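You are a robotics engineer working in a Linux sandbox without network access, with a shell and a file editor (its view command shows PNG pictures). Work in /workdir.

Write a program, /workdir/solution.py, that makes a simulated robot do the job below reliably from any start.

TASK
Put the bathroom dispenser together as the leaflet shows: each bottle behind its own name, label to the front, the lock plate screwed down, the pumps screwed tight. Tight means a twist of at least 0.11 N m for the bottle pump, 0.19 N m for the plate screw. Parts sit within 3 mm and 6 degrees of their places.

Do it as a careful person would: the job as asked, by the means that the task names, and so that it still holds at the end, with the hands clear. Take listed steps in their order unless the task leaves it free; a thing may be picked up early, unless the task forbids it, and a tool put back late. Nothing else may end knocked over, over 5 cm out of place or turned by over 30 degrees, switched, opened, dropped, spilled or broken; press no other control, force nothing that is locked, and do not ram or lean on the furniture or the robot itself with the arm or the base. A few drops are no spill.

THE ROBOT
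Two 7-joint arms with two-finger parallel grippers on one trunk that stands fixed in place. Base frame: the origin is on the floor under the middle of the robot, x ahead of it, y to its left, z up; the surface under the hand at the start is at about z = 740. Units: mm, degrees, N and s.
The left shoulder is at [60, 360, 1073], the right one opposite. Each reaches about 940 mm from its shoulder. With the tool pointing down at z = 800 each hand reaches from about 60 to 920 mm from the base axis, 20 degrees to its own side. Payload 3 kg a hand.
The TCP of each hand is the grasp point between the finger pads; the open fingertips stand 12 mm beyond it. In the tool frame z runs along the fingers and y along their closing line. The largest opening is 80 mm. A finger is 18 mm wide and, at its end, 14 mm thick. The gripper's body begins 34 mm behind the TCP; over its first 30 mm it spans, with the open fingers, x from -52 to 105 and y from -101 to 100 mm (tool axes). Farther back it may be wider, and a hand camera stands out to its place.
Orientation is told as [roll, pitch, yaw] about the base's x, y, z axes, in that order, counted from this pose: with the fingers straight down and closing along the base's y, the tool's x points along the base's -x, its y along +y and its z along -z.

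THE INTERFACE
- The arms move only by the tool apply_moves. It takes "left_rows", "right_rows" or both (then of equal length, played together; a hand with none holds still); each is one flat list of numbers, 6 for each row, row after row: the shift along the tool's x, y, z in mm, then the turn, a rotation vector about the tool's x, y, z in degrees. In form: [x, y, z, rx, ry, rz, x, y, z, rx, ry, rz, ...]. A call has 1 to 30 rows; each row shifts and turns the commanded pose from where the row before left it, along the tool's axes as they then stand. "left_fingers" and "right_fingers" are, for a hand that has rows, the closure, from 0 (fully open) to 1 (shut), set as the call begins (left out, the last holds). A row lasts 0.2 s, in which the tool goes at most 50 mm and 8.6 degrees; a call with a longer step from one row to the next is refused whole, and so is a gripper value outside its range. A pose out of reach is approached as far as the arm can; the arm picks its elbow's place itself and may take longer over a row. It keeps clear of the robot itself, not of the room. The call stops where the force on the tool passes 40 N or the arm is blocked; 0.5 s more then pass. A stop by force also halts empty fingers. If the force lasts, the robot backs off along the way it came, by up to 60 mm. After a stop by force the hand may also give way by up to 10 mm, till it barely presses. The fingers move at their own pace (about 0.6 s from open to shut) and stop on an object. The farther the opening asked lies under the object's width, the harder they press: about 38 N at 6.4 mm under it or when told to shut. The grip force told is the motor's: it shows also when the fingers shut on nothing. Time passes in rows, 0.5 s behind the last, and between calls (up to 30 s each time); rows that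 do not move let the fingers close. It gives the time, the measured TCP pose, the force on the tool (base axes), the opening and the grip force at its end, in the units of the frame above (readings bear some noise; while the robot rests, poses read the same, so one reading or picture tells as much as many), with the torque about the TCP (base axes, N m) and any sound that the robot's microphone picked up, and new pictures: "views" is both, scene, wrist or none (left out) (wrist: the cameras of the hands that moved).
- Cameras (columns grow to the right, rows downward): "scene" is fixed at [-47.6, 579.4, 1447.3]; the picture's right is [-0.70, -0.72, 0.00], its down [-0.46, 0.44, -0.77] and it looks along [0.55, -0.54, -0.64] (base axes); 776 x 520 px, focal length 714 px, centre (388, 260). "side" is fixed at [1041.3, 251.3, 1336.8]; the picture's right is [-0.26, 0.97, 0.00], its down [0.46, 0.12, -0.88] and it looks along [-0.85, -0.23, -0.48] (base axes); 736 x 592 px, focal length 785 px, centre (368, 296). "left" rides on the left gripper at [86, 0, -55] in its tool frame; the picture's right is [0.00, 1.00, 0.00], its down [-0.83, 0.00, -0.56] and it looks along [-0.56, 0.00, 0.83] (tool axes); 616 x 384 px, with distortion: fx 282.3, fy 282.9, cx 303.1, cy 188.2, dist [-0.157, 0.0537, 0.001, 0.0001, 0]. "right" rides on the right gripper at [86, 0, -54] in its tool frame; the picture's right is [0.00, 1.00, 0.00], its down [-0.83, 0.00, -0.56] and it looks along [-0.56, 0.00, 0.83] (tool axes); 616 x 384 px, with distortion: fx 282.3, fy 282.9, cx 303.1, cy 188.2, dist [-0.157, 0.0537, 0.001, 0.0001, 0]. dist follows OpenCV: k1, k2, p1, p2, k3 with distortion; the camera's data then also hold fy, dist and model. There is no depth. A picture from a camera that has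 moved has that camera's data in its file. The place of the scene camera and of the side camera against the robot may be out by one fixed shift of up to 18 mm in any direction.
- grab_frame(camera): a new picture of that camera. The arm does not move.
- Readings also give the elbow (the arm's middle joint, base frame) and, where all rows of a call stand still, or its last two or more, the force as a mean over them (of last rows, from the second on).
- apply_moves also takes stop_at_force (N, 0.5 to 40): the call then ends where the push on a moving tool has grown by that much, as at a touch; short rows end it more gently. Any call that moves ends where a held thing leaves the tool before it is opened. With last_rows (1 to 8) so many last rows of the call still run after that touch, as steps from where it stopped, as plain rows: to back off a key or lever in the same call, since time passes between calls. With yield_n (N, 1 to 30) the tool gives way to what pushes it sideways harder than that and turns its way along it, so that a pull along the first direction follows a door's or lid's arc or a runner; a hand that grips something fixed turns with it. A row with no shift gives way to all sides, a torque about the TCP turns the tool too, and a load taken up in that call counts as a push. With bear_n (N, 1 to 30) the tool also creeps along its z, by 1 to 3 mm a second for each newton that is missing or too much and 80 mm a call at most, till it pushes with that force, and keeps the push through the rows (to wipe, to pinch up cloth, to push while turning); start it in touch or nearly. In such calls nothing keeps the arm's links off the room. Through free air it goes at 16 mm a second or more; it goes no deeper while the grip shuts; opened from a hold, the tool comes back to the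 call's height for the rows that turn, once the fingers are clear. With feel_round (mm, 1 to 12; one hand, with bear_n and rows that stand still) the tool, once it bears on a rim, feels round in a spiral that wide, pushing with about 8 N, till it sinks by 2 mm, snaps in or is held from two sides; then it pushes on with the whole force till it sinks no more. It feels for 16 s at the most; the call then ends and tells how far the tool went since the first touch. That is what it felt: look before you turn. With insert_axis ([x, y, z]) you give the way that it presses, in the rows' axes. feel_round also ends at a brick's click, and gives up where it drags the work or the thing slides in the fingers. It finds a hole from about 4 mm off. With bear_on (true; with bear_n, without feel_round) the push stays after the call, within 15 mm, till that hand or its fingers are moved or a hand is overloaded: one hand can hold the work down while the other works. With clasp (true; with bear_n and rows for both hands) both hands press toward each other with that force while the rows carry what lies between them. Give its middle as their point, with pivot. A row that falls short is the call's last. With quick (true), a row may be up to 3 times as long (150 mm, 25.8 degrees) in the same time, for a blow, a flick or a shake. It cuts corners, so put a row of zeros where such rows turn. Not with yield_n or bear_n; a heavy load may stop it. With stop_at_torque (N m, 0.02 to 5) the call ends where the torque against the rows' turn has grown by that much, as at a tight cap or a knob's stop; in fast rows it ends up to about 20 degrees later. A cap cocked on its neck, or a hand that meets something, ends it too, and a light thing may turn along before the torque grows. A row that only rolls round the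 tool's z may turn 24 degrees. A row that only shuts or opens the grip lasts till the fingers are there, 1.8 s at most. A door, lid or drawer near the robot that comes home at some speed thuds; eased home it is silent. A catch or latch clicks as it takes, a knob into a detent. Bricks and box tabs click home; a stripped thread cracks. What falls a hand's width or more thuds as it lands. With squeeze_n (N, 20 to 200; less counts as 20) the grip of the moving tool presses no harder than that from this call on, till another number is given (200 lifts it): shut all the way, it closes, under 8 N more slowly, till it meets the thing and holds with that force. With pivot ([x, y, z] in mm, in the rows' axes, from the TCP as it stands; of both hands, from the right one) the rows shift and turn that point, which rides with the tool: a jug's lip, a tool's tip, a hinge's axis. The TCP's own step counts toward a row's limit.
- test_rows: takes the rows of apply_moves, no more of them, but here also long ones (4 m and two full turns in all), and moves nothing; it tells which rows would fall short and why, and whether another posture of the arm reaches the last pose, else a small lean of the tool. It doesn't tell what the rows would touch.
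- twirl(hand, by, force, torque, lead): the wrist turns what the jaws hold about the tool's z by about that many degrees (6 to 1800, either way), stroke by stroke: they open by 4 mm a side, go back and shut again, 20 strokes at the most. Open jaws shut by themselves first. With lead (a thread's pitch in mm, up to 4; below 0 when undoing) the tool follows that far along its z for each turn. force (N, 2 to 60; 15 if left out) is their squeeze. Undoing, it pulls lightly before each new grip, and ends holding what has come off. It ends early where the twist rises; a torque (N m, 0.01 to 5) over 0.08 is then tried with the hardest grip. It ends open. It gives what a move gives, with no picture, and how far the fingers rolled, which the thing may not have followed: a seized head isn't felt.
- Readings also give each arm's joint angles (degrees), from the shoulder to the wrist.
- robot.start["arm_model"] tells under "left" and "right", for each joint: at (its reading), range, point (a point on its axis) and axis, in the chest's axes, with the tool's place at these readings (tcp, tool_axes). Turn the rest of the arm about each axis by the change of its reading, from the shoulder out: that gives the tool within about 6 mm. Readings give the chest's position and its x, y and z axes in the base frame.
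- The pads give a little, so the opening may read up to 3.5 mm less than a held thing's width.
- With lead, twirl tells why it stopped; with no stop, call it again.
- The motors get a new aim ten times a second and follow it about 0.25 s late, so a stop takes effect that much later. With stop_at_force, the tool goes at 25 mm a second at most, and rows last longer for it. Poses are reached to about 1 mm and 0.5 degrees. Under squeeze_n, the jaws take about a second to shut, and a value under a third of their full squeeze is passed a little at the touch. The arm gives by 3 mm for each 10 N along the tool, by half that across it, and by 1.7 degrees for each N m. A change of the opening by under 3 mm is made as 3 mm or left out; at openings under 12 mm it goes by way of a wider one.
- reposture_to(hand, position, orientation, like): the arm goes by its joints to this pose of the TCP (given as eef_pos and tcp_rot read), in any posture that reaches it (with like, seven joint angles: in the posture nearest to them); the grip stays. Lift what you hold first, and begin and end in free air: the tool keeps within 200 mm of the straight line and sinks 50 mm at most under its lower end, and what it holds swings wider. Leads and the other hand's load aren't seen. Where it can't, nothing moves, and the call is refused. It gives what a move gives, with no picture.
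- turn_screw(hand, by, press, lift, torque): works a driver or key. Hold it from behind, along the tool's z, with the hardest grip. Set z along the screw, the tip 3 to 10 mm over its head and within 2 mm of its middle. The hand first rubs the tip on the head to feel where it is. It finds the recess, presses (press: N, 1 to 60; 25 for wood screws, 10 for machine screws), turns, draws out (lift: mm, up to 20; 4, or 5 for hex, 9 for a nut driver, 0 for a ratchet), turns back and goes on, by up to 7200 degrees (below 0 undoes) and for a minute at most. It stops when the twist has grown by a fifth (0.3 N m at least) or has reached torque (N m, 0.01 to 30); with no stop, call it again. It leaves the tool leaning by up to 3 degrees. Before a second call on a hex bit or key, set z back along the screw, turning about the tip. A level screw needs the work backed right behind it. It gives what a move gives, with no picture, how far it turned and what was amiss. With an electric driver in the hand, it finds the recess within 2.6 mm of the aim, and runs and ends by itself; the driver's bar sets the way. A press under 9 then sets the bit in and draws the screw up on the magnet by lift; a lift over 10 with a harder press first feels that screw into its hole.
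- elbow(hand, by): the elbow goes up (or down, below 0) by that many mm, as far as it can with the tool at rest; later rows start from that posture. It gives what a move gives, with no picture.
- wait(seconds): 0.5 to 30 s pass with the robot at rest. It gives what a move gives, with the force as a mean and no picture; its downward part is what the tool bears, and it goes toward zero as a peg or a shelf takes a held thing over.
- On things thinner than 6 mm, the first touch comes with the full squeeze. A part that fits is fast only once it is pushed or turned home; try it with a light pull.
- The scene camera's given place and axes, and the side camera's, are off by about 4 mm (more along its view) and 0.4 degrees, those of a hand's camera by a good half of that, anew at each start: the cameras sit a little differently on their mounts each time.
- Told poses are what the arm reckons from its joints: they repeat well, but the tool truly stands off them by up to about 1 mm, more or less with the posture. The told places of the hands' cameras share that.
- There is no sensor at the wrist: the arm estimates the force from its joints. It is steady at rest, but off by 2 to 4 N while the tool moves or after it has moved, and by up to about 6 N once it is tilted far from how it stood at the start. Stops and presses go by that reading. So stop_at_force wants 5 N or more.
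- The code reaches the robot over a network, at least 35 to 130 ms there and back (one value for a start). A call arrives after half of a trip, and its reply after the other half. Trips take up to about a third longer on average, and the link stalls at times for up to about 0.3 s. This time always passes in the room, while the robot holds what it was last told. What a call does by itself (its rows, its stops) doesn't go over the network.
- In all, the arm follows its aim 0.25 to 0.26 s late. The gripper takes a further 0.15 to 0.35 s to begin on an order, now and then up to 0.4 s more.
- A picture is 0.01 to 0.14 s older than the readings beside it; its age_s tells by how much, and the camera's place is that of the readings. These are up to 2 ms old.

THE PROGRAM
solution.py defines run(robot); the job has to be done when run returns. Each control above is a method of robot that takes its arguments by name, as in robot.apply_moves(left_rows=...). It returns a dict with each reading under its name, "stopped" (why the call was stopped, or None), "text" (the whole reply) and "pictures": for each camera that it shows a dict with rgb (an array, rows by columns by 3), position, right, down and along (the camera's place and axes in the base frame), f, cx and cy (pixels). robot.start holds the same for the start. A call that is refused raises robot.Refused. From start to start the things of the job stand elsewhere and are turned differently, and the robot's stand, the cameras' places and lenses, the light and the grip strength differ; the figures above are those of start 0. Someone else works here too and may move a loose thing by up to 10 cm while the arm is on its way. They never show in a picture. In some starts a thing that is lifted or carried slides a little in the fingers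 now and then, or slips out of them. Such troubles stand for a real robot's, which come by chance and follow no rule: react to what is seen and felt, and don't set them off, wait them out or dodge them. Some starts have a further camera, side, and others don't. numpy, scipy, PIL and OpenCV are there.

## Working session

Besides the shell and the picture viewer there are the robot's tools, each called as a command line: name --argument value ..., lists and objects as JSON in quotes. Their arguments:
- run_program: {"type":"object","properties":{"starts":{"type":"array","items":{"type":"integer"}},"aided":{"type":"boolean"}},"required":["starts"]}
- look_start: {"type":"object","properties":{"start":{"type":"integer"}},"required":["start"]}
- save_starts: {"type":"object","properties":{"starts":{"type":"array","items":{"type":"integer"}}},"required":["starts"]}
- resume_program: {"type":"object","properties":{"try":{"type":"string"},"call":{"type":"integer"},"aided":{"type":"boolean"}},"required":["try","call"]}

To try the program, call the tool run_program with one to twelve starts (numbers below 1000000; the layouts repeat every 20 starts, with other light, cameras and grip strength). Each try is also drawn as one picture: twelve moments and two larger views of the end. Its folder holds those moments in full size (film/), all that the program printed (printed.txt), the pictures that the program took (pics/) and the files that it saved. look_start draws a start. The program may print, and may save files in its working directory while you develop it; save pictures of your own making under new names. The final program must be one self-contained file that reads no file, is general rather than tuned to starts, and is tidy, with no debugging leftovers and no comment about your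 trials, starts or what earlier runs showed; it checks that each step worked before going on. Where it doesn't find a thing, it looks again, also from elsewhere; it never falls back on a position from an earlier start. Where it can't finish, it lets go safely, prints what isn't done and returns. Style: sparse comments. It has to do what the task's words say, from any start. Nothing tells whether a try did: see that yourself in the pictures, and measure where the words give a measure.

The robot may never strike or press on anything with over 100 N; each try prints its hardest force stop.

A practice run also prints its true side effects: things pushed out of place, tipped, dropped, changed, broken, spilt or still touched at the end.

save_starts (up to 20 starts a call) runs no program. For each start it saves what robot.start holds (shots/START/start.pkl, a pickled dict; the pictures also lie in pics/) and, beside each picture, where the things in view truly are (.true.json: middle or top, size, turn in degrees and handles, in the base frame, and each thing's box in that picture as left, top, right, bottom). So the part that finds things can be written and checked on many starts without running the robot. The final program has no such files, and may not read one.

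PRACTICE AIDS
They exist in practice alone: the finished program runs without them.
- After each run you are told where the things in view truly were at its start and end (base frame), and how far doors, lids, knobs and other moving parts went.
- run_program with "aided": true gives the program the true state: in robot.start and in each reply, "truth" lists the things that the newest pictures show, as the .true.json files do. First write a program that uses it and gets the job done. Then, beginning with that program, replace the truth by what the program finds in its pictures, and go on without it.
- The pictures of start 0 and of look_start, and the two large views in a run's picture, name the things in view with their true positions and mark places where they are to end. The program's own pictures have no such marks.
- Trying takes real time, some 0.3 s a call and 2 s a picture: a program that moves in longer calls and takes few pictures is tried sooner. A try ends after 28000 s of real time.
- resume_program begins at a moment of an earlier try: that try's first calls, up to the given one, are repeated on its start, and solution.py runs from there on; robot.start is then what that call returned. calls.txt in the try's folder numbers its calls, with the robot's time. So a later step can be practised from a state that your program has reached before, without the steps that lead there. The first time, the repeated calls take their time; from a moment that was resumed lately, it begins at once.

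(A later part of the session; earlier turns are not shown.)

```bash
cd /workdir; sed -n 1,520p dev/src/g_job.py
```

```text
# ---------------------------------------------------------------- moving things

APPROACH = 130.0
STEEP, FLAT_HAND = 58.0, 105.0
Plan = namedtuple("Plan", "cost hand grasp")


def anything(hand, grasp):
    return 0.0


def turned(seat):
    """A seat for a round thing, at all yaws."""
    return [Thing(None, compose(seat.local, upright((0, 0, 0), yaw)), carrier=seat.carrier) for yaw in range(0, 360, 30)]


def room_between(given, taken):
    """The gap between two hands while a thing passes from one grasp to the other."""
    shapes = [Thing(gripper(round(opening)), backed(given.pose, back))
              for opening, back in ((given.width, 0), (given.opening, 0), (given.opening, 40))]
    obstacles = Obstacles(shapes)
    return min(obstacles.clearance(gripper(taken.opening), backed(taken.pose, back)) for back in (0, 30, 60))


class Mover(Finder):
    """Chooses hands and grasps, and takes things up. A purpose tells what it costs to go on with a hand and a grasp."""

    def to_seats(self, thing, seats, tilt=None, only=None):
        """With a tilt, rough grasps will do too, as long as the hand ends up leaning no more than that."""
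        obstacles = self.scene.obstacles(thing)

        def purpose(hand, grasp):
            if only not in (None, hand) or grasp.rough and not tilt:
                return np.inf
            poses = [raised(compose(seat.pose, grasp.pose), 4 * grasp.rough) for seat in seats]
            poses = [pose for pose in poses if -pose[1][2, 2] > np.cos(np.radians(tilt or 90))]
            awkward = [4 * ramp(R[2, 2], -0.5, 0) for _, R in poses]
            return (hand.ease(poses, [grasp] * len(poses), obstacles) + awkward).min(initial=np.inf)

        return purpose

    def to_hands(self, wanted):
        def purpose(hand, grasp):
            gap = max((room_between(grasp, end) for end in wanted.get(hand.other, ())), default=0)
            return 3 * ramp(-gap, -12, -4) if gap > 4 else np.inf

        return purpose

    def plan(self, thing, purpose, start=None, grasps=None):
        """The easiest hand and grasp for a purpose, or None."""
        ghost, obstacles = Thing(thing.model, start or thing.pose), self.scene.obstacles(thing)
        grasps = [grasp for grasp in grasps or self.scene.grasps(ghost) if -grip_on(ghost, grasp)[1][2, 2] > 0.5]
        tools, itself, best = [grip_on(ghost, grasp) for grasp in grasps], Obstacles([ghost]), Plan(np.inf, None, None)
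        for hand in self.hands:
            if not hand.load:
                costs = hand.ease(tools, grasps, obstacles) + [grasp.cost for grasp in grasps]
                for i in np.argsort(costs):
                    if costs[i] < best.cost and itself.clearance(gripper(grasps[i].opening), tools[i]) > 1:
                        best = min(best, Plan(costs[i] + purpose(hand, grasps[i]), hand, grasps[i]), key=lambda plan: plan.cost)
        return best if best.hand else None

    def take(self, thing, plan):
        if not plan:
            for hand in self.hands:
                hand.misses.clear()
            raise Trouble(f"no hand can get at the {thing.name}")
        plan.hand.other.park()
        plan.hand.pick(thing, plan.grasp)
        return plan.hand

    def free_spots(self, thing, lying):
        """Groups of seats on open parts of the board, the nearest and roomiest first."""
        model, obstacles = thing.model, self.scene.obstacles(thing)
        tall = obstacles.cloud[obstacles.cloud[:, 2] > self.scene.floor + 45]
        stances = [(tilt, height) for tilt, height, _ in model.stances
                   if (tilt[2, 2] < 0.7) == lying and abs(height + (model.corners @ tilt[2]).min()) < 3]
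        if model is PUMP and lying and not thing.held:
            stances = [(spin(Y * 90) @ spin(Z * -thing.roll), stances[0][1])]
        spots = carry(self.board.pose, lattice(np.linspace(-90, 90, 5), np.arange(-270, 271, 45), 0))

        def remoteness(spot):
            return norm((spot - thing.middle)[:2]) - 8 * min(120, np.linalg.norm((tall - spot)[:, :2], axis=1).min())

        for spot in sorted(spots, key=remoteness):
            turns = [(spin(Z * yaw) @ self.board.R @ tilt, height) for yaw in range(0, 360, 45) for tilt, height in stances]
            seats = [Thing(model, (at_height(spot - R @ model.middle, self.scene.floor + height), R)) for R, height in turns]
            seats = [seat for seat in seats if self.scene.on_board(seat.corners).all()
                     and obstacles.clearance(model, raised(seat.pose, 10)) > 8]
            if seats:
                yield seats

    def open_spot(self):
        """A point of bare board near its middle, with room round it."""
        cloud = self.scene.obstacles().cloud[:, :2]
        spots = carry(self.board.pose, lattice(np.linspace(-60, 90, 6), np.arange(-240, 241, 30), 0))
        return min(spots, key=lambda spot: norm(spot - self.board.p) - 8 * min(70, np.linalg.norm(cloud - spot[:2], axis=1).min()))

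    def set_down(self, hand, seats):
        thing, seat = hand.load, hand.easiest(seats)
        if seat.carrier:
            return hand.put_in(seat, 15 - thing.model.corners[:, 2].min(), 4)
        hand.other.park()
        hand.bring(raised(hand.holding_at(seat.pose), 25))
        if hand.lower(seat.pose) > 8 and not seat.lies:
            raise Trouble(f"the {thing.name} does not come to stand on the board")
        hand.leave(None)
        thing.pose, thing.found = seat.pose, not seat.lies
        hand.withdraw(min(80, hand.width + 18))

    def put_aside(self, hand):
        """Leaves a hand's load where it is safe."""
        thing = hand.load
        holes = [turned(seat) for seat in self.seats(thing) if thing in self.pumps + self.screws and self.is_free(seat, thing)]
        for stops in itertools.chain(holes, self.free_spots(thing, False), self.free_spots(thing, True)):
            if np.isfinite(self.to_seats(thing, stops, FLAT_HAND if stops[0].carrier else STEEP)(hand, hand.grasp)):
                return self.set_down(hand, stops)
        raise Trouble(f"there is no room to put the {thing.name} down")

    def stand_up(self, thing, stops, tilt):
        self.set_down(self.fetch(thing, self.to_seats(thing, stops, tilt)), stops)
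        self.find(thing)

    def rough_grasps(self, thing):
        """The most promising ways to get hold of a thing at all."""
        grasps = self.scene.grasps(thing) + (self.scene.snatches(thing) if thing.tipped else [])
        obstacles, tools = self.scene.obstacles(thing), [grip_on(thing, grasp) for grasp in grasps]
        costs = np.min([hand.ease(tools, grasps, obstacles) for hand in self.hands], axis=0) + [grasp.cost for grasp in grasps]
        grasps = [grasps[i] for i in np.argsort(costs)[:50] if np.isfinite(costs[i])]
        return [self.scene.centred(thing, grasp, obstacles) if grasp.start else grasp for grasp in grasps]

    def shift(self, thing, purpose):
        """Moves a thing to where it can be taken up for a purpose."""
        grasps, options = self.rough_grasps(thing), []
        for stops in itertools.islice(self.free_spots(thing, thing.tipped), 14 if grasps else 0):
            for stop in stops:
                onward = self.plan(thing, purpose, stop.pose)
                if onward:
                    options.append((onward.cost + norm(stop.p - thing.p) / 300, stop))
        best = None
        for cost, stop in sorted(options, key=lambda option: option[0]):
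            plan = (not best or cost < best[0] - 2) and self.plan(thing, self.to_seats(thing, [stop], STEEP), grasps=grasps)
            if plan and (not best or cost + plan.cost < best[0]):
                best = cost + plan.cost, plan, stop
        if best:
            self.set_down(self.take(thing, best[1]), [best[2]])
            self.find(thing)

    def drag(self, screw, purpose):
        """Pinches a hemmed-in screw any way round, and draws it along the board to where it can be taken up."""
        obstacles, grasp, ground = self.scene.obstacles(screw), Grasp(None, 26, 0), screw.corners[:, 2].min()
        starts, costs = [], []
        for yaw, lean, offset in itertools.product(range(0, 360, 15), (0, 22, -22, 42, -42), lattice((0, -6, 6), (0, -3, 3), 0)):
            R = pointing(yaw, lean)
            ends = FINGER_ENDS @ R.T
            p = screw.middle + pointing(yaw) @ offset - ends[ends[:, 2] < ends[:, 2].min() + 1].mean(0)
            starts.append((at_height(p, ground + 0.7 - ends[:, 2].min()), R))
            costs.append(norm(offset) / 5 + abs(lean) / 20)
        costs = {hand: hand.ease(starts, [grasp] * len(starts), obstacles) + costs for hand in self.hands if not hand.load}
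        hand = min(costs, key=lambda hand: costs[hand].min())
        p, R = starts[costs[hand].argmin()]

        def room(way):
            free = min(obstacles.clearance(gripper(16), (p + share * way, R)) for share in np.linspace(0.1, 1, 8))
            spot = screw.middle + way
            return (free > 1) * self.scene.on_board(ring(spot, 25, 4)).all() * min(60, obstacles.distance(spot))

        ways = [way for length in (25, 45, 70, 110) for way in ring(0 * Z, length, 16) if np.isfinite(costs[hand].min()) and room(way)]
        ways.sort(key=lambda way: norm(way) / 5 - room(way))
        for way in itertools.islice((way for way in ways if self.plan(screw, purpose, (screw.p + way, screw.R))), 1):
            hand.other.park()
            hand.reach(drawn((p, R), 30), grasp.opening)
            hand.settle(drawn((p, R), 25))
            hand.sink((p, R), step=2.5)
            hand.grip(0, 20)
            hand.sink((hand.pose[0] + way + Z, R))
            hand.withdraw(grasp.opening)
            screw.pose = screw.p + way, screw.R
            self.find(screw)

    def shed(self, hand):
        """Lets a screw that sits askew in the fingers down on the bare board."""
        screw, spot = hand.load, self.open_spot()
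        tools = [(spot + Z * FINGERTIP, pointing(yaw)) for yaw in range(0, 360, 30)]
        tool = tools[np.argmin(hand.ease([raised(tool, 1) for tool in tools], [Grasp(None, 30, 0)] * len(tools), self.scene.obstacles()))]
        hand.bring(raised(tool, 22))
        hand.sink(raised(tool, 1), 8, 1.5)
        hand.leave(None)
        screw.pose, screw.found = upright(spot), False
        hand.withdraw(30)

    def fetch(self, thing, purpose):
        """Takes a thing up for a purpose, first moving it to a better place if need be."""
        if thing.held:
            if np.isfinite(purpose(thing.carrier, thing.carrier.grasp)):
                return thing.carrier
            self.put_aside(thing.carrier)
            self.find(thing)
        plan = self.plan(thing, purpose)
        if not plan:
            if thing in self.screws:
                self.drag(thing, purpose)
            else:
                self.shift(thing, purpose)
            plan = self.plan(thing, purpose)
        return self.take(thing, plan)

    def meeting(self, thing, grips):
        """The cost and the pose of the best place over the board for two hands to hold a thing by these grips."""
        scene, obstacles = self.scene, self.scene.obstacles(thing)
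        axes = [grips[hand][1][:, 2] for hand in self.hands]
        middle = np.mean([grips[hand][0] for hand in self.hands], axis=0)
        level = Rotation.align_vectors([(0, 1, -1), (0, -1, -1)], axes)[0].as_matrix()
        poses, costs = [], []
        for x, y, yaw, lean in itertools.product((-75, -45, 0), (-60, 0, 60), (0, 25, -25), (0, 15, -15)):
            R = spin(Z * yaw) @ spin(X * lean) @ level
            p = vec(self.board.p[0] + x, y, 0) - R @ middle
            parts = [Thing(thing.model, (p, R))] + [Thing(gripper(60), compose((p, R), grip)) for grip in grips.values()]
            lowest = min(part.corners[:, 2].min() for part in parts)
            for height in (25, 70, 120, scene.ceiling - scene.floor + 10):
                poses.append((p + Z * (scene.floor + height - lowest), R))
                costs.append((carry(poses[-1], thing.model.middle)[2] - scene.floor) / 10 + 3 * (x < -60))
        tools = [[backed(compose(pose, grips[hand]), back) for pose in poses] for hand in self.hands for back in (0, APPROACH)]
        _, rooms, knuckles = zip(*(self.hands[i // 2].postures(row) for i, row in enumerate(tools)))
        costs = np.where(np.min(rooms, axis=0) > 5, costs - np.min(rooms, axis=0).clip(0, 25), np.inf)
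        for i in np.argsort(costs)[:np.isfinite(costs).sum()]:
            if (obstacles.clearance(thing.model, poses[i]) > 12
                    and all(obstacles.clearance(gripper(60), row[i]) > 20 for row in tools)
                    and all(obstacles.distance(row[i]) > WRIST_RADIUS + 20 for row in knuckles)):
                return costs[i], poses[i]
        return np.inf, None

    def hand_over(self, thing, grasps):
        """Passes a held thing to the other hand, which takes it by one of the grasps."""
        giver, taker = thing.carrier, thing.carrier.other
        held = inverse(thing.local)
        options = []
        for grasp in grasps:
            gap = room_between(giver.grasp._replace(pose=held), grasp)
            cost, pose = self.meeting(thing, {giver: held, taker: grasp.pose}) if gap > 3 else (np.inf, None)
            options.append((cost - min(gap, 15) + 5 * grasp.cost, grasp, pose))
        _, grasp, pose = min(options, key=lambda option: option[0])
        if not pose:
            raise Trouble(f"the {thing.name} can't be passed to the {taker.name} hand")

        def before(back):
            return backed(compose(thing.pose, grasp.pose), back)

        taker.park()
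        giver.bring(giver.holding_at(pose))
        taker.reach(before(APPROACH), grasp.opening)
        for back in (60, 0):
            taker.check(thing)
            if taker.sink(before(back)):
                raise Trouble(f"the fingers met something on their way to the {thing.name}")
        taker.close_on(thing, grasp)
        giver.load = None
        giver.grip(giver.grasp.opening)
        giver.go(backed(giver.aim, APPROACH), step=20.0)
        giver.park()
        taker.feel_load()


# ---------------------------------------------------------------- the job

TRIES = 8
STROKE = 186.5
TOUCH_OFFSET = 0.8
SCREW_TWIST, PUMP_TWIST = 0.28, 0.17


def turn_since(before, after, about):
    """How far the tool has turned clockwise, seen from above."""
    return about + wrap(swing_twist(before)[1] - swing_twist(after)[1] - about)


def seat_over(points, z):
    """The pose whose y axis runs from the last point to the first."""
    return upright(at_height(np.mean(points, axis=0), z), heading(points[0] - points[-1]) - 90)


class Job(Mover):

    def __init__(self, link):
        super().__init__(link)
        self.done, self.redone, self.driver_home = set(), Counter(), None
        self.screw_in, self.proud, self.pump_on, self.to_turn = {}, {}, {}, {}

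    def seat_bottle(self, bottle):
        seat = self.holder.seat(0, self.pocket[bottle], POCKET_FLOOR)
        for thing in (self.holder, *(other for other in self.bottles if other not in self.done and other is not bottle), bottle):
            self.find(thing)
        if bottle.fallen:
            self.stand_up(bottle, sum(itertools.islice(self.free_spots(bottle, False), 4), []), STEEP)
        if not bottle.held:
            self.read_label(bottle)
        self.fetch(bottle, self.to_seats(bottle, [seat])).put_in(seat, POCKET_RIM - POCKET_FLOOR + 18, 18)
        bottle.pose = seat.pose
        view = self.look_at_side(bottle, 0)
        if not self.scene.shows(bottle, [view]):
            raise Trouble(f"the {bottle.name} does not stand in its pocket")
        bottle.pose = seat.pose
        if self.faces(bottle, [view]).get(0, 1) < PRINTED / 2:
            self.labelled.discard(bottle)
            raise Trouble(f"the {bottle.name} does not show its label")
        self.done.add(bottle)

    def plate_seats(self):
        return [self.holder.seat(0, 0, POST_HEIGHT, yaw=yaw) for yaw in (0, 180)]

    def take_plate(self):
        self.find(self.plate)
        only = None if self.done.issuperset(self.bottles) else self.right
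        self.fetch(self.plate, self.to_seats(self.plate, self.plate_seats(), only=only))

    def measure_tops(self):
        """Locates the holder by its posts. Returns the middles of the necks, in the holder's frame."""
        def tops():
            return ([self.holder.at(0, y, POST_HEIGHT) for y in POSTS],
                    [self.holder.at(0, y, POCKET_FLOOR + BOTTLE_HEIGHT) for y in POCKETS])

        self.find(self.holder)
        hand = self.plate.carrier.other
        hand.other.park()
        view = hand.look_at(np.vstack(tops()), self.holder, distances=(200, 240))
        hand.check(self.holder, view)
        self.holder.pose = seat_over([centre_of(POST_TOP, top, view, "post") for top in tops()[0]], self.holder.p[2])
        return carry(inverse(self.holder.pose), [centre_of(MOUTH, top, view, "neck") for top in tops()[1]])

    def lay_plate(self):
        hand, necks = self.plate.carrier, self.measure_tops()
        log("  necks", *necks)
        seat = hand.easiest(self.plate_seats())
        over_necks = Thing(None, compose(seat_over(necks, POST_HEIGHT), (0 * Z, seat.local[1])), carrier=self.holder)
        height = necks[0][2] - POST_HEIGHT
        hand.hover(over_necks, height + 6)
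        for _ in range(3):
            view = hand.view()
            hand.check(self.plate, view)
            view.moving.clear()
            guess = min(carry(self.holder.pose, necks), key=lambda neck: norm(neck - view.eye[0]))
            error = centre_of(MOUTH, guess, view, "neck") - guess
            self.holder.pose = self.holder.p + error, self.holder.R
            hand.settle(raised(hand.holding_at(over_necks.pose), height + 6), self.plate.local[0])
            if norm(error) < 1.5:
                break
        hand.lower_in(raised(over_necks.pose, height - 9), 5, np.inf)
        if not hand.sink(raised(hand.holding_at(seat.pose), 6), 15, 3.0):
            hand.settle(raised(hand.holding_at(seat.pose), 6), self.plate.local[0])
        hand.lower_in(seat.pose, 7)
        hand.leave(self.holder)
        hand.withdraw(hand.grasp.opening)
        self.plate.pose = seat.pose
        if not self.confirm(self.plate):
            raise Trouble("the lock plate does not lie on its posts")
        self.done.add(self.plate)

    def spare(self, things, used, place):
        """The handiest of the things that are not used up."""
        def handiness(thing):
            plan = thing.found and not thing.held and self.plan(thing, anything)
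            away = norm((thing.p - place)[:2])
            return not thing.held, not thing.found, away > 10, not plan, thing.fallen, away + 50 * (plan.cost if plan else 0)

        return min((thing for thing in things if thing not in used.values()), key=handiness)

    def start_screw(self, y):
        """Stands a screw in a post. One that lies is first stood up in the post that a level hand gets at."""
        screw = self.spare(self.screws, self.screw_in, self.plate.at(0, y, 0))
        self.find(screw)
        post = max(POSTS) if screw.fallen else y
        seats = turned(self.plate.seat(0, post, PLATE_THICKNESS + SCREW_LOOSE))
        hand = self.fetch(screw, self.to_seats(screw, seats, FLAT_HAND))
        seat, depth = hand.easiest(seats), SCREW_LENGTH - SCREW_LOOSE
        hand.hover(seat, depth + 7)
        self.gauge_screw(hand, raised((seat.p + 8 * unit(at_height(self.plate.p, seat.p[2]) - seat.p), seat.R), depth))
        for look in range(4):
            hand.settle(raised(hand.holding_at(seat.pose), depth + 5), screw.local[0], 0.3)
            if look == 3 or not self.aim_screw(hand, post):
                break
        try:
            hand.lower_in(seat.pose, 1.6, 6)
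        except Trouble:
            if hand.load_slid or not hand.is_caught():
                raise
        hand.leave(self.plate)
        if post == y:
            self.screw_in[y], self.proud[screw] = screw, np.inf
        hand.withdraw(hand.grasp.opening)

    def gauge_screw(self, hand, beside):
        """Touches the plate beside the hole, which tells how far the screw stands out of the fingers."""
        hand.go(raised(hand.holding_at(beside), 6))
        gap = hand.lower(beside)
        hand.load.pose = raised(hand.load.pose, -gap)
        hand.shift(Z * 5)

    def aim_screw(self, hand, y):
        """Locates the plate's hole and the held screw's recess. Returns whether the two have to be lined up anew."""
        screw, view, hole = hand.load, hand.view(), self.plate.at(0, y, PLATE_THICKNESS)
        with suppress(Trouble):
            self.plate.pose = self.plate.p + centre_of(HOLE, hole, view, "screw hole", SURE_MATCH) - hole, self.plate.R
        view.moving.clear()
        try:
            screw.pose = centre_of(HOLE, screw.p, view, "screw's head", 0.6), screw.R
            if screw.crosswise and abs(shank_offset(screw, view)) > 1.3:
                raise Trouble("the screw sits askew in the fingers")
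        except Trouble:
            self.shed(hand)
            raise
        return norm((screw.p - self.plate.at(0, y, 0))[:2]) > 0.5

    def stroke_start(self, hand, screw):
        """The yaw from which the wrist can turn a whole stroke clockwise."""
        return hand.yaw_for(screw.p, hand.WRIST_MID) + STROKE / 2

    def locate_head(self, hand, screw):
        view = hand.view()
        hand.check(self.plate, view)
        in_hole = screw.local
        if fit(screw, [view], [self.plate], vec(2, 2, 0, 0, 0, 0), reaches=(3, 2, 2)) < GOOD_MATCH:
            screw.local = in_hole

    def feel_head(self, hand, screw, y):
        """Touches the screw in a post with the shut fingers. Returns how far its head stands proud."""
        hand.check(self.plate)
        head, R = self.plate.seat(0, y, PLATE_THICKNESS + SCREW_HEAD), hand.aim[1]
        hand.grip(0)
        hand.go((head.p + Z * (FINGERTIP + 11), R), step=10.0)
        hand.sink((head.p + Z * (FINGERTIP - 7), R), 6, 1.5)
        proud = hand.pose[0][2] - FINGERTIP - TOUCH_OFFSET - head.p[2]; log("proud", proud, vs_truth(screw))
        screw.pose = raised(head.pose, proud)
        hand.go((screw.p + Z * 24, R), step=10.0)
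        hand.grip(20)
        return proud

    def twiddle(self, hand, screw, travel):
        """Turns a screw with the fingers, as far as takes it down by this much."""
        grip, lead = (screw.p + Z * SCREW.grasps[0].pose[0][2], hand.aim[1]), SCREW_PITCH * STROKE / 360
        hand.settle(raised(grip, 12))
        if hand.sink(grip):
            raise Trouble("the fingers met something on their way to the screw")
        for sunk in np.arange(0, travel, lead):
            hand.settle(raised(grip, -sunk), tolerance=0.6)
            if hand.grip(0, 20) < 6:
                break
            st(hand, "shut")
            hand.play([[0, 0, 1.5, 0, 0, 0]])
            hand.roll(STROKE); st(hand, "rolled")
            hand.grip(20)
            hand.roll(-STROKE)
        hand.grip(20)
        hand.go(raised(grip, 15), step=8.0)

    def run_down(self, y, rest):
        """Turns a screw in till its head is felt to be no more than this far above the plate."""
        screw = self.screw_in[y]
        hand = self.looker(screw.p)
        hand.reach((screw.p + Z * 30, pointing(self.stroke_start(hand, screw))), 20)
        proud = self.feel_head(hand, screw, y)
        for _ in range(3):
            if rest + 1.3 < proud < 9:
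                self.locate_head(hand, screw)
                self.twiddle(hand, screw, proud - rest)
                proud = self.feel_head(hand, screw, y)
        if not -2.5 < proud <= rest + 1.3:
            del self.screw_in[y]
            screw.found, screw.phantoms = False, [self.plate.at(0, y, PLATE_THICKNESS)] * bool(proud < 0)
            raise Trouble("the screw does not go down its thread")
        self.proud[screw] = rest

    def driving_room(self, hand, screw):
        start = self.stroke_start(hand, screw)
        return hand.room([(screw.p + Z * 220, pointing(start - turn)) for turn in np.linspace(0, STROKE, 4)]).min()

    def take_driver(self, screw):
        """Brings the screwdriver end-on into a hand that can turn the screw."""
        rooms = {hand: min(self.driving_room(hand, screw) for screw in self.screws if screw not in self.done) for hand in self.hands}
        users = [hand for hand in self.hands if rooms[hand] > 10] or [max(self.hands, key=lambda h: self.driving_room(h, screw))]
        log("rooms", list(rooms.values()))
        if self.driver.held and (self.driver.carrier.other if self.driver.crosswise else self.driver.carrier) not in users:
            self.return_driver()
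        if not self.driver.held:
            self.find(self.driver)
            self.driver_home = self.driver_home or Thing(DRIVER, self.driver.pose)
            self.fetch(self.driver, self.to_hands(dict.fromkeys(users, DRIVER.grasps)))
        if self.driver.crosswise:
            self.hand_over(self.driver, DRIVER.grasps)
        return self.driver.carrier

    def return_driver(self):
        driver, homeward = self.driver, self.to_seats(self.driver, [self.driver_home], STEEP)
        if driver.held and not driver.crosswise:
            grasps = self.scene.grasps(self.driver_home)
            costs = [grasp.cost + min(12, homeward(driver.carrier.other, grasp)) for grasp in grasps]
            self.hand_over(driver, [grasp._replace(cost=cost) for grasp, cost in zip(grasps, costs)])
        self.find(driver)
        self.fetch(driver, homeward).put_in(self.driver_home, 15, 9)
        if not self.confirm(self.driver):
            raise Trouble("the screwdriver does not lie where it was put")
        self.driver_home = None

    @property
    def tip(self):
        """The tip of the held screwdriver, in the tool's frame."""
        return carry(self.driver.local, DRIVER_TIP)

    def shift_tip(self, tip):
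        """Swings and slides the screwdriver in the fingers so that its tip is here."""
        R = spin(swing_between(self.driver.local[1][:, 2], unit(tip))) @ self.driver.local[1]
        self.driver.local = tip - R @ DRIVER_TIP, R

    def locate_bit(self, hand, tool):
        """Looks at the screwdriver's bit against the bare board."""
        hand.bring(tool)
        view = hand.view()
        hand.check(self.driver, view)
        view.moving.clear()
        tip = self.driver.at(*DRIVER_TIP)
```

```bash
cd /workdir; sed -n 520,743p dev/src/g_job.py
```

```text
        tip = self.driver.at(*DRIVER_TIP)
        bits = [Thing(BIT, (tip + x * hand.pose[1][:, 0], self.driver.R), "bit") for x in (0, -2, 2, -4, 4)]
        bit = max(bits, key=lambda bit: fit(bit, [view], (), vec(4, 2, 0, 0, 0, 0), hand.pose[1]))
        if bit.match < 0.35:
            raise Trouble("the screwdriver's bit is not where it was")
        self.shift_tip(carry(inverse(hand.pose), bit.p))

    def gauge_bit(self, hand):
        """Touches the plate with the bit, which tells how far along the camera's ray it is."""
        hand.press(4, 5)
        eye, tip = hand.lens.mount[0], self.tip
        deeper = self.driver.at(*DRIVER_TIP)[2] - self.plate.at(0, 0, PLATE_THICKNESS)[2]
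        if abs(deeper) > 8:
            raise Trouble("the screwdriver's bit does not reach the plate where it should")
        self.shift_tip(tip + (tip - eye) * deeper / (tip - eye)[2])

    def stroke(self, hand):
        """Turns the screwdriver as far as the wrist goes. Returns whether the screw holds against it."""
        def turn(rows, step, rest=0, **options):
            return hand.play([[0, 0, 0, *unit(self.tip) * step]] * rows + [STILL] * rest, pivot=self.tip, bear_n=9, **options)

        start = hand.pose[1]
        for _ in range(3):
            left = STROKE - turn_since(start, hand.pose[1], STROKE / 2)
            stopped = left > 12 and turn(int(left / 6.2), 6.2, stop_at_torque=0.35); self.say("turn %s left %.0f" % (bool(stopped), left))
            if not stopped:
                break
            twists = [0]
            while len(twists) < 6:
                turn(1, 3, 2); self.say("step")
                twists.append(hand.read("torque")[2])
                if np.mean(twists[-2:]) > SCREW_TWIST:
                    return True
        return False

    def draw_bit(self, hand):
        """Eases the twist, so that the bit comes out without lifting the holder."""
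        axis = unit(self.tip)
        for _ in range(4):
            hand.play([[0, 0, 0, *axis * -3], STILL], pivot=self.tip)
            hand.play([[*axis * -5.5, 0, 0, 0]] * 2 + [STILL] * 2); self.say("lift")
            if hand.read("wrist_force")[2] > -5:
                break
            hand.play([[*axis * 7, 0, 0, 0]])

    def say(self, tag):
        hand = self.driver.carrier; screw = min(self.screws, key=lambda s: norm(s.p - hand.pose[0]))
        log("@", tag, self.driver.at(*DRIVER_TIP) - screw.p, "tip", self.tip, "Tz", hand.read("torque")[2], "F", hand.read("wrist_force"), vs_truth(screw))

    def tighten_screw(self, y):
        screw = self.screw_in[y]
        hand = self.take_driver(screw)
        start = pointing(self.stroke_start(hand, screw))
        beside = 11 * start[:, 1] * np.sign(start[:, 1] @ (self.plate.p - screw.p))
        screw.pose = self.plate.seat(0, y, PLATE_THICKNESS + SCREW_HEAD).pose

        def at(point):
            R = spin(swing_between(start @ unit(self.tip), -Z)) @ start
            return point - R @ self.tip, R

        hand.other.park()
        self.locate_bit(hand, at(self.open_spot() + Z * 40))
        hand.bring(at(screw.p + beside + Z * 14))
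        self.locate_head(hand, screw)
        hand.settle(at(screw.p + beside + Z * 2), self.tip)
        self.gauge_bit(hand); self.say("plate")
        for shift in (0, 0, 1.2, -1.2, 0, 0):
            hand.go(at(screw.p + beside + Z * 5))
            self.locate_head(hand, screw)
            hand.settle(at(screw.p + shift * start[:, 0] + Z * 3), self.tip, 0.25); self.say("over")
            hand.press(9, 5); self.say("down")
            tight = self.stroke(hand)
            self.draw_bit(hand)
            if tight:
                self.done.add(screw)
                return hand.go(hand.above(raised(hand.aim, 25)), step=10.0)
        raise Trouble("the screw does not get tight")

    def set_pump(self, bottle):
        """Stands a pump in a bottle. It will be tight after whole turns, so its nozzle has to point to the front now."""
        seat = bottle.seat(0, 0, BOTTLE_HEIGHT + PUMP_LOOSE, yaw=wrap(self.holder.yaw - bottle.yaw))
        pump = self.spare(self.pumps, self.pump_on, bottle.p)
        self.find(pump)
        if pump.fallen:
            self.stand_up(pump, turned(seat), FLAT_HAND)
        if not pump.held:
            self.read_nozzle(pump)
        for _ in range(3):
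            self.fetch(pump, self.to_seats(pump, [seat])).put_in(seat, PUMP_TUBE - PUMP_LOOSE + 10, 3)
            pump.pose = upright(at_height(pump.p, seat.p[2]), pump.yaw)
            self.read_nozzle(pump)
            if abs(wrap(pump.yaw - self.holder.yaw)) < 3.5:
                break
        self.pump_on[bottle], self.to_turn[pump] = pump, 360 * PUMP_TURNS

    def turn_pump(self, hand, pump, angle):
        """One clockwise stroke on the collar. Where the thread ends, it goes on a little and returns the twist felt."""
        start = min((pointing(pump.yaw + half) for half in (0, 180)),
                    key=lambda R: abs(hand.wrist_angle(pump.p, R) - hand.side * angle / 2 - hand.WRIST_MID))
        over = pump.p + Z * 50, start
        if norm(hand.aim[0] - over[0]) > 10:
            hand.reach(over, 50)
        hand.go(over, opening=50)
        hand.check(pump)
        hand.settle((pump.p + Z * 50, start))
        if hand.sink((pump.p, start), step=8.0):
            raise Trouble("the fingers met something on their way to the pump")
        if hand.grip(0, PUMP.squeeze) < 28:
            raise Trouble("the pump was not gripped well")
        top, twists = hand.press(4, 3), []
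        stopped = hand.roll(angle, 20, bear_n=4, stop_at_torque=0.8)
        for _ in range(4 if angle > 0 and (stopped or self.to_turn[pump] < 190) else 0):
            hand.play([[0, 0, 0, 0, 0, 4], STILL], bear_n=4)
            twists.append(hand.read("torque")[2])
        turned = turn_since(start, hand.pose[1], angle / 2); log("@ stroke", top - hand.pose[0][2], turned, twists, stopped)
        self.to_turn[pump] -= turned
        pump.pose = pump.p - Z * PUMP_PITCH * turned / 360, spin(Z * -turned) @ pump.R
        hand.grip(61)
        if hand.sink((pump.p + Z * 50, hand.aim[1]), step=8.0):
            raise Trouble("the fingers caught on the pump")
        return np.mean(twists[1:]) if twists else None

    def tighten_pump(self, bottle):
        """It is tight when the wrist feels the twist and the nozzle stays behind the fingers."""
        pump = self.pump_on[bottle]
        hand = min(self.hands, key=lambda hand: norm(bottle.p - hand.shoulder) + 0.3 * norm(bottle.p - hand.aim[0]))
        hand.other.park()
        for _ in range(14):
            twist = self.turn_pump(hand, pump, np.clip(self.to_turn[pump], 20, 180))
            if twist is not None:
                lag = self.read_nozzle(pump); log("@ lag", lag, twist, vs_truth(pump))
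                self.to_turn[pump] += lag
                if lag > 7 and twist > PUMP_TWIST:
                    break
        else:
            raise Trouble("the pump does not get tight")
        if self.to_turn[pump] > 180 or abs(wrap(pump.yaw - self.holder.yaw)) > 5 and self.redone[bottle] < 3:
            self.redone[bottle] += 1
            for _ in range(2 * PUMP_TURNS):
                self.turn_pump(hand, pump, -180)
            del self.pump_on[bottle]
            raise Trouble("it got tight at the wrong angle")
        self.done.add(pump)

    def pending(self):
        """The steps that are still to do, in their order. The plate is taken before the middle bottle hems it in."""
        if not self.pocket:
            yield "find the parts", self.survey
        first, middle, last = sorted(self.bottles, key=lambda bottle: self.pocket.get(bottle, 0))
        for bottle in (first, last, middle):
            if bottle is middle and self.plate not in self.done and (self.plate.crosswise or not self.plate.held):
                yield "take the lock plate", self.take_plate
            if bottle not in self.done:
                yield f"seat the {bottle.name}", partial(self.seat_bottle, bottle)
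        if self.plate not in self.done:
            yield "lay the lock plate", self.lay_plate
        posts = dict(zip(("left", "right"), POSTS))
        for side, rest in (("right", 2), ("left", 0), ("right", 0)):
            if posts[side] not in self.screw_in:
                yield f"put in the {side} screw", partial(self.start_screw, posts[side])
            if self.proud.get(self.screw_in.get(posts[side]), np.inf) > rest:
                yield f"turn in the {side} screw", partial(self.run_down, posts[side], rest)
        for side, y in reversed(posts.items()):
            if self.screw_in.get(y) not in self.done:
                yield f"tighten the {side} screw", partial(self.tighten_screw, y)
        if self.driver_home:
            yield "put the screwdriver back", self.return_driver
        for bottle in (first, middle, last):
            if bottle not in self.pump_on:
                yield f"put a pump on the {bottle.name}", partial(self.set_pump, bottle)
            if self.pump_on.get(bottle) not in self.done:
                yield f"tighten the pump on the {bottle.name}", partial(self.tighten_pump, bottle)
        if self.board not in self.done:
            yield "clear the hands", self.clear

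    def clear(self):
        for hand in self.hands:
            hand.park()
        self.done.add(self.board)

    def let_go(self, hand):
        if hand.load is self.driver:
            self.return_driver()
        else:
            self.put_aside(hand)

    def recover(self, afresh):
        """Brings both hands into free air and takes stock. To begin afresh, they put down what they were working with."""
        for hand in sorted(self.hands, key=lambda hand: bool(hand.load)):
            hand.retreat()
        for hand in self.hands:
            if hand.load:
                hand.find_load()
        if self.pocket:
            self.find(self.holder)
        for hand in self.hands:
            if afresh and hand.load and (hand.load is not self.plate or self.done.issuperset(self.bottles)):
                self.let_go(hand)

    def assemble(self):
        tries, failed = Counter(), None
        while max(tries.values(), default=0) < TRIES:
            name = "take stock"
            try:
                if failed:
                    self.recover(afresh=tries[failed] % 3 == 0)
                name, step = next(self.pending(), (None, None))
                if not step:
                    return
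                checkpoint(self, name)
                step()
                failed = None
            except Trouble as trouble:
                print(f"Could not {name}: {trouble}.")
                tries[name] += 1
                failed = name

    def give_up(self):
        """Puts down what the hands hold and takes them away, as far as that can be done."""
        for action in (Hand.retreat, self.let_go, Hand.park):
            for hand in self.hands:
                if hand.load or action != self.let_go:
                    with suppress(Trouble):
                        action(hand)
```

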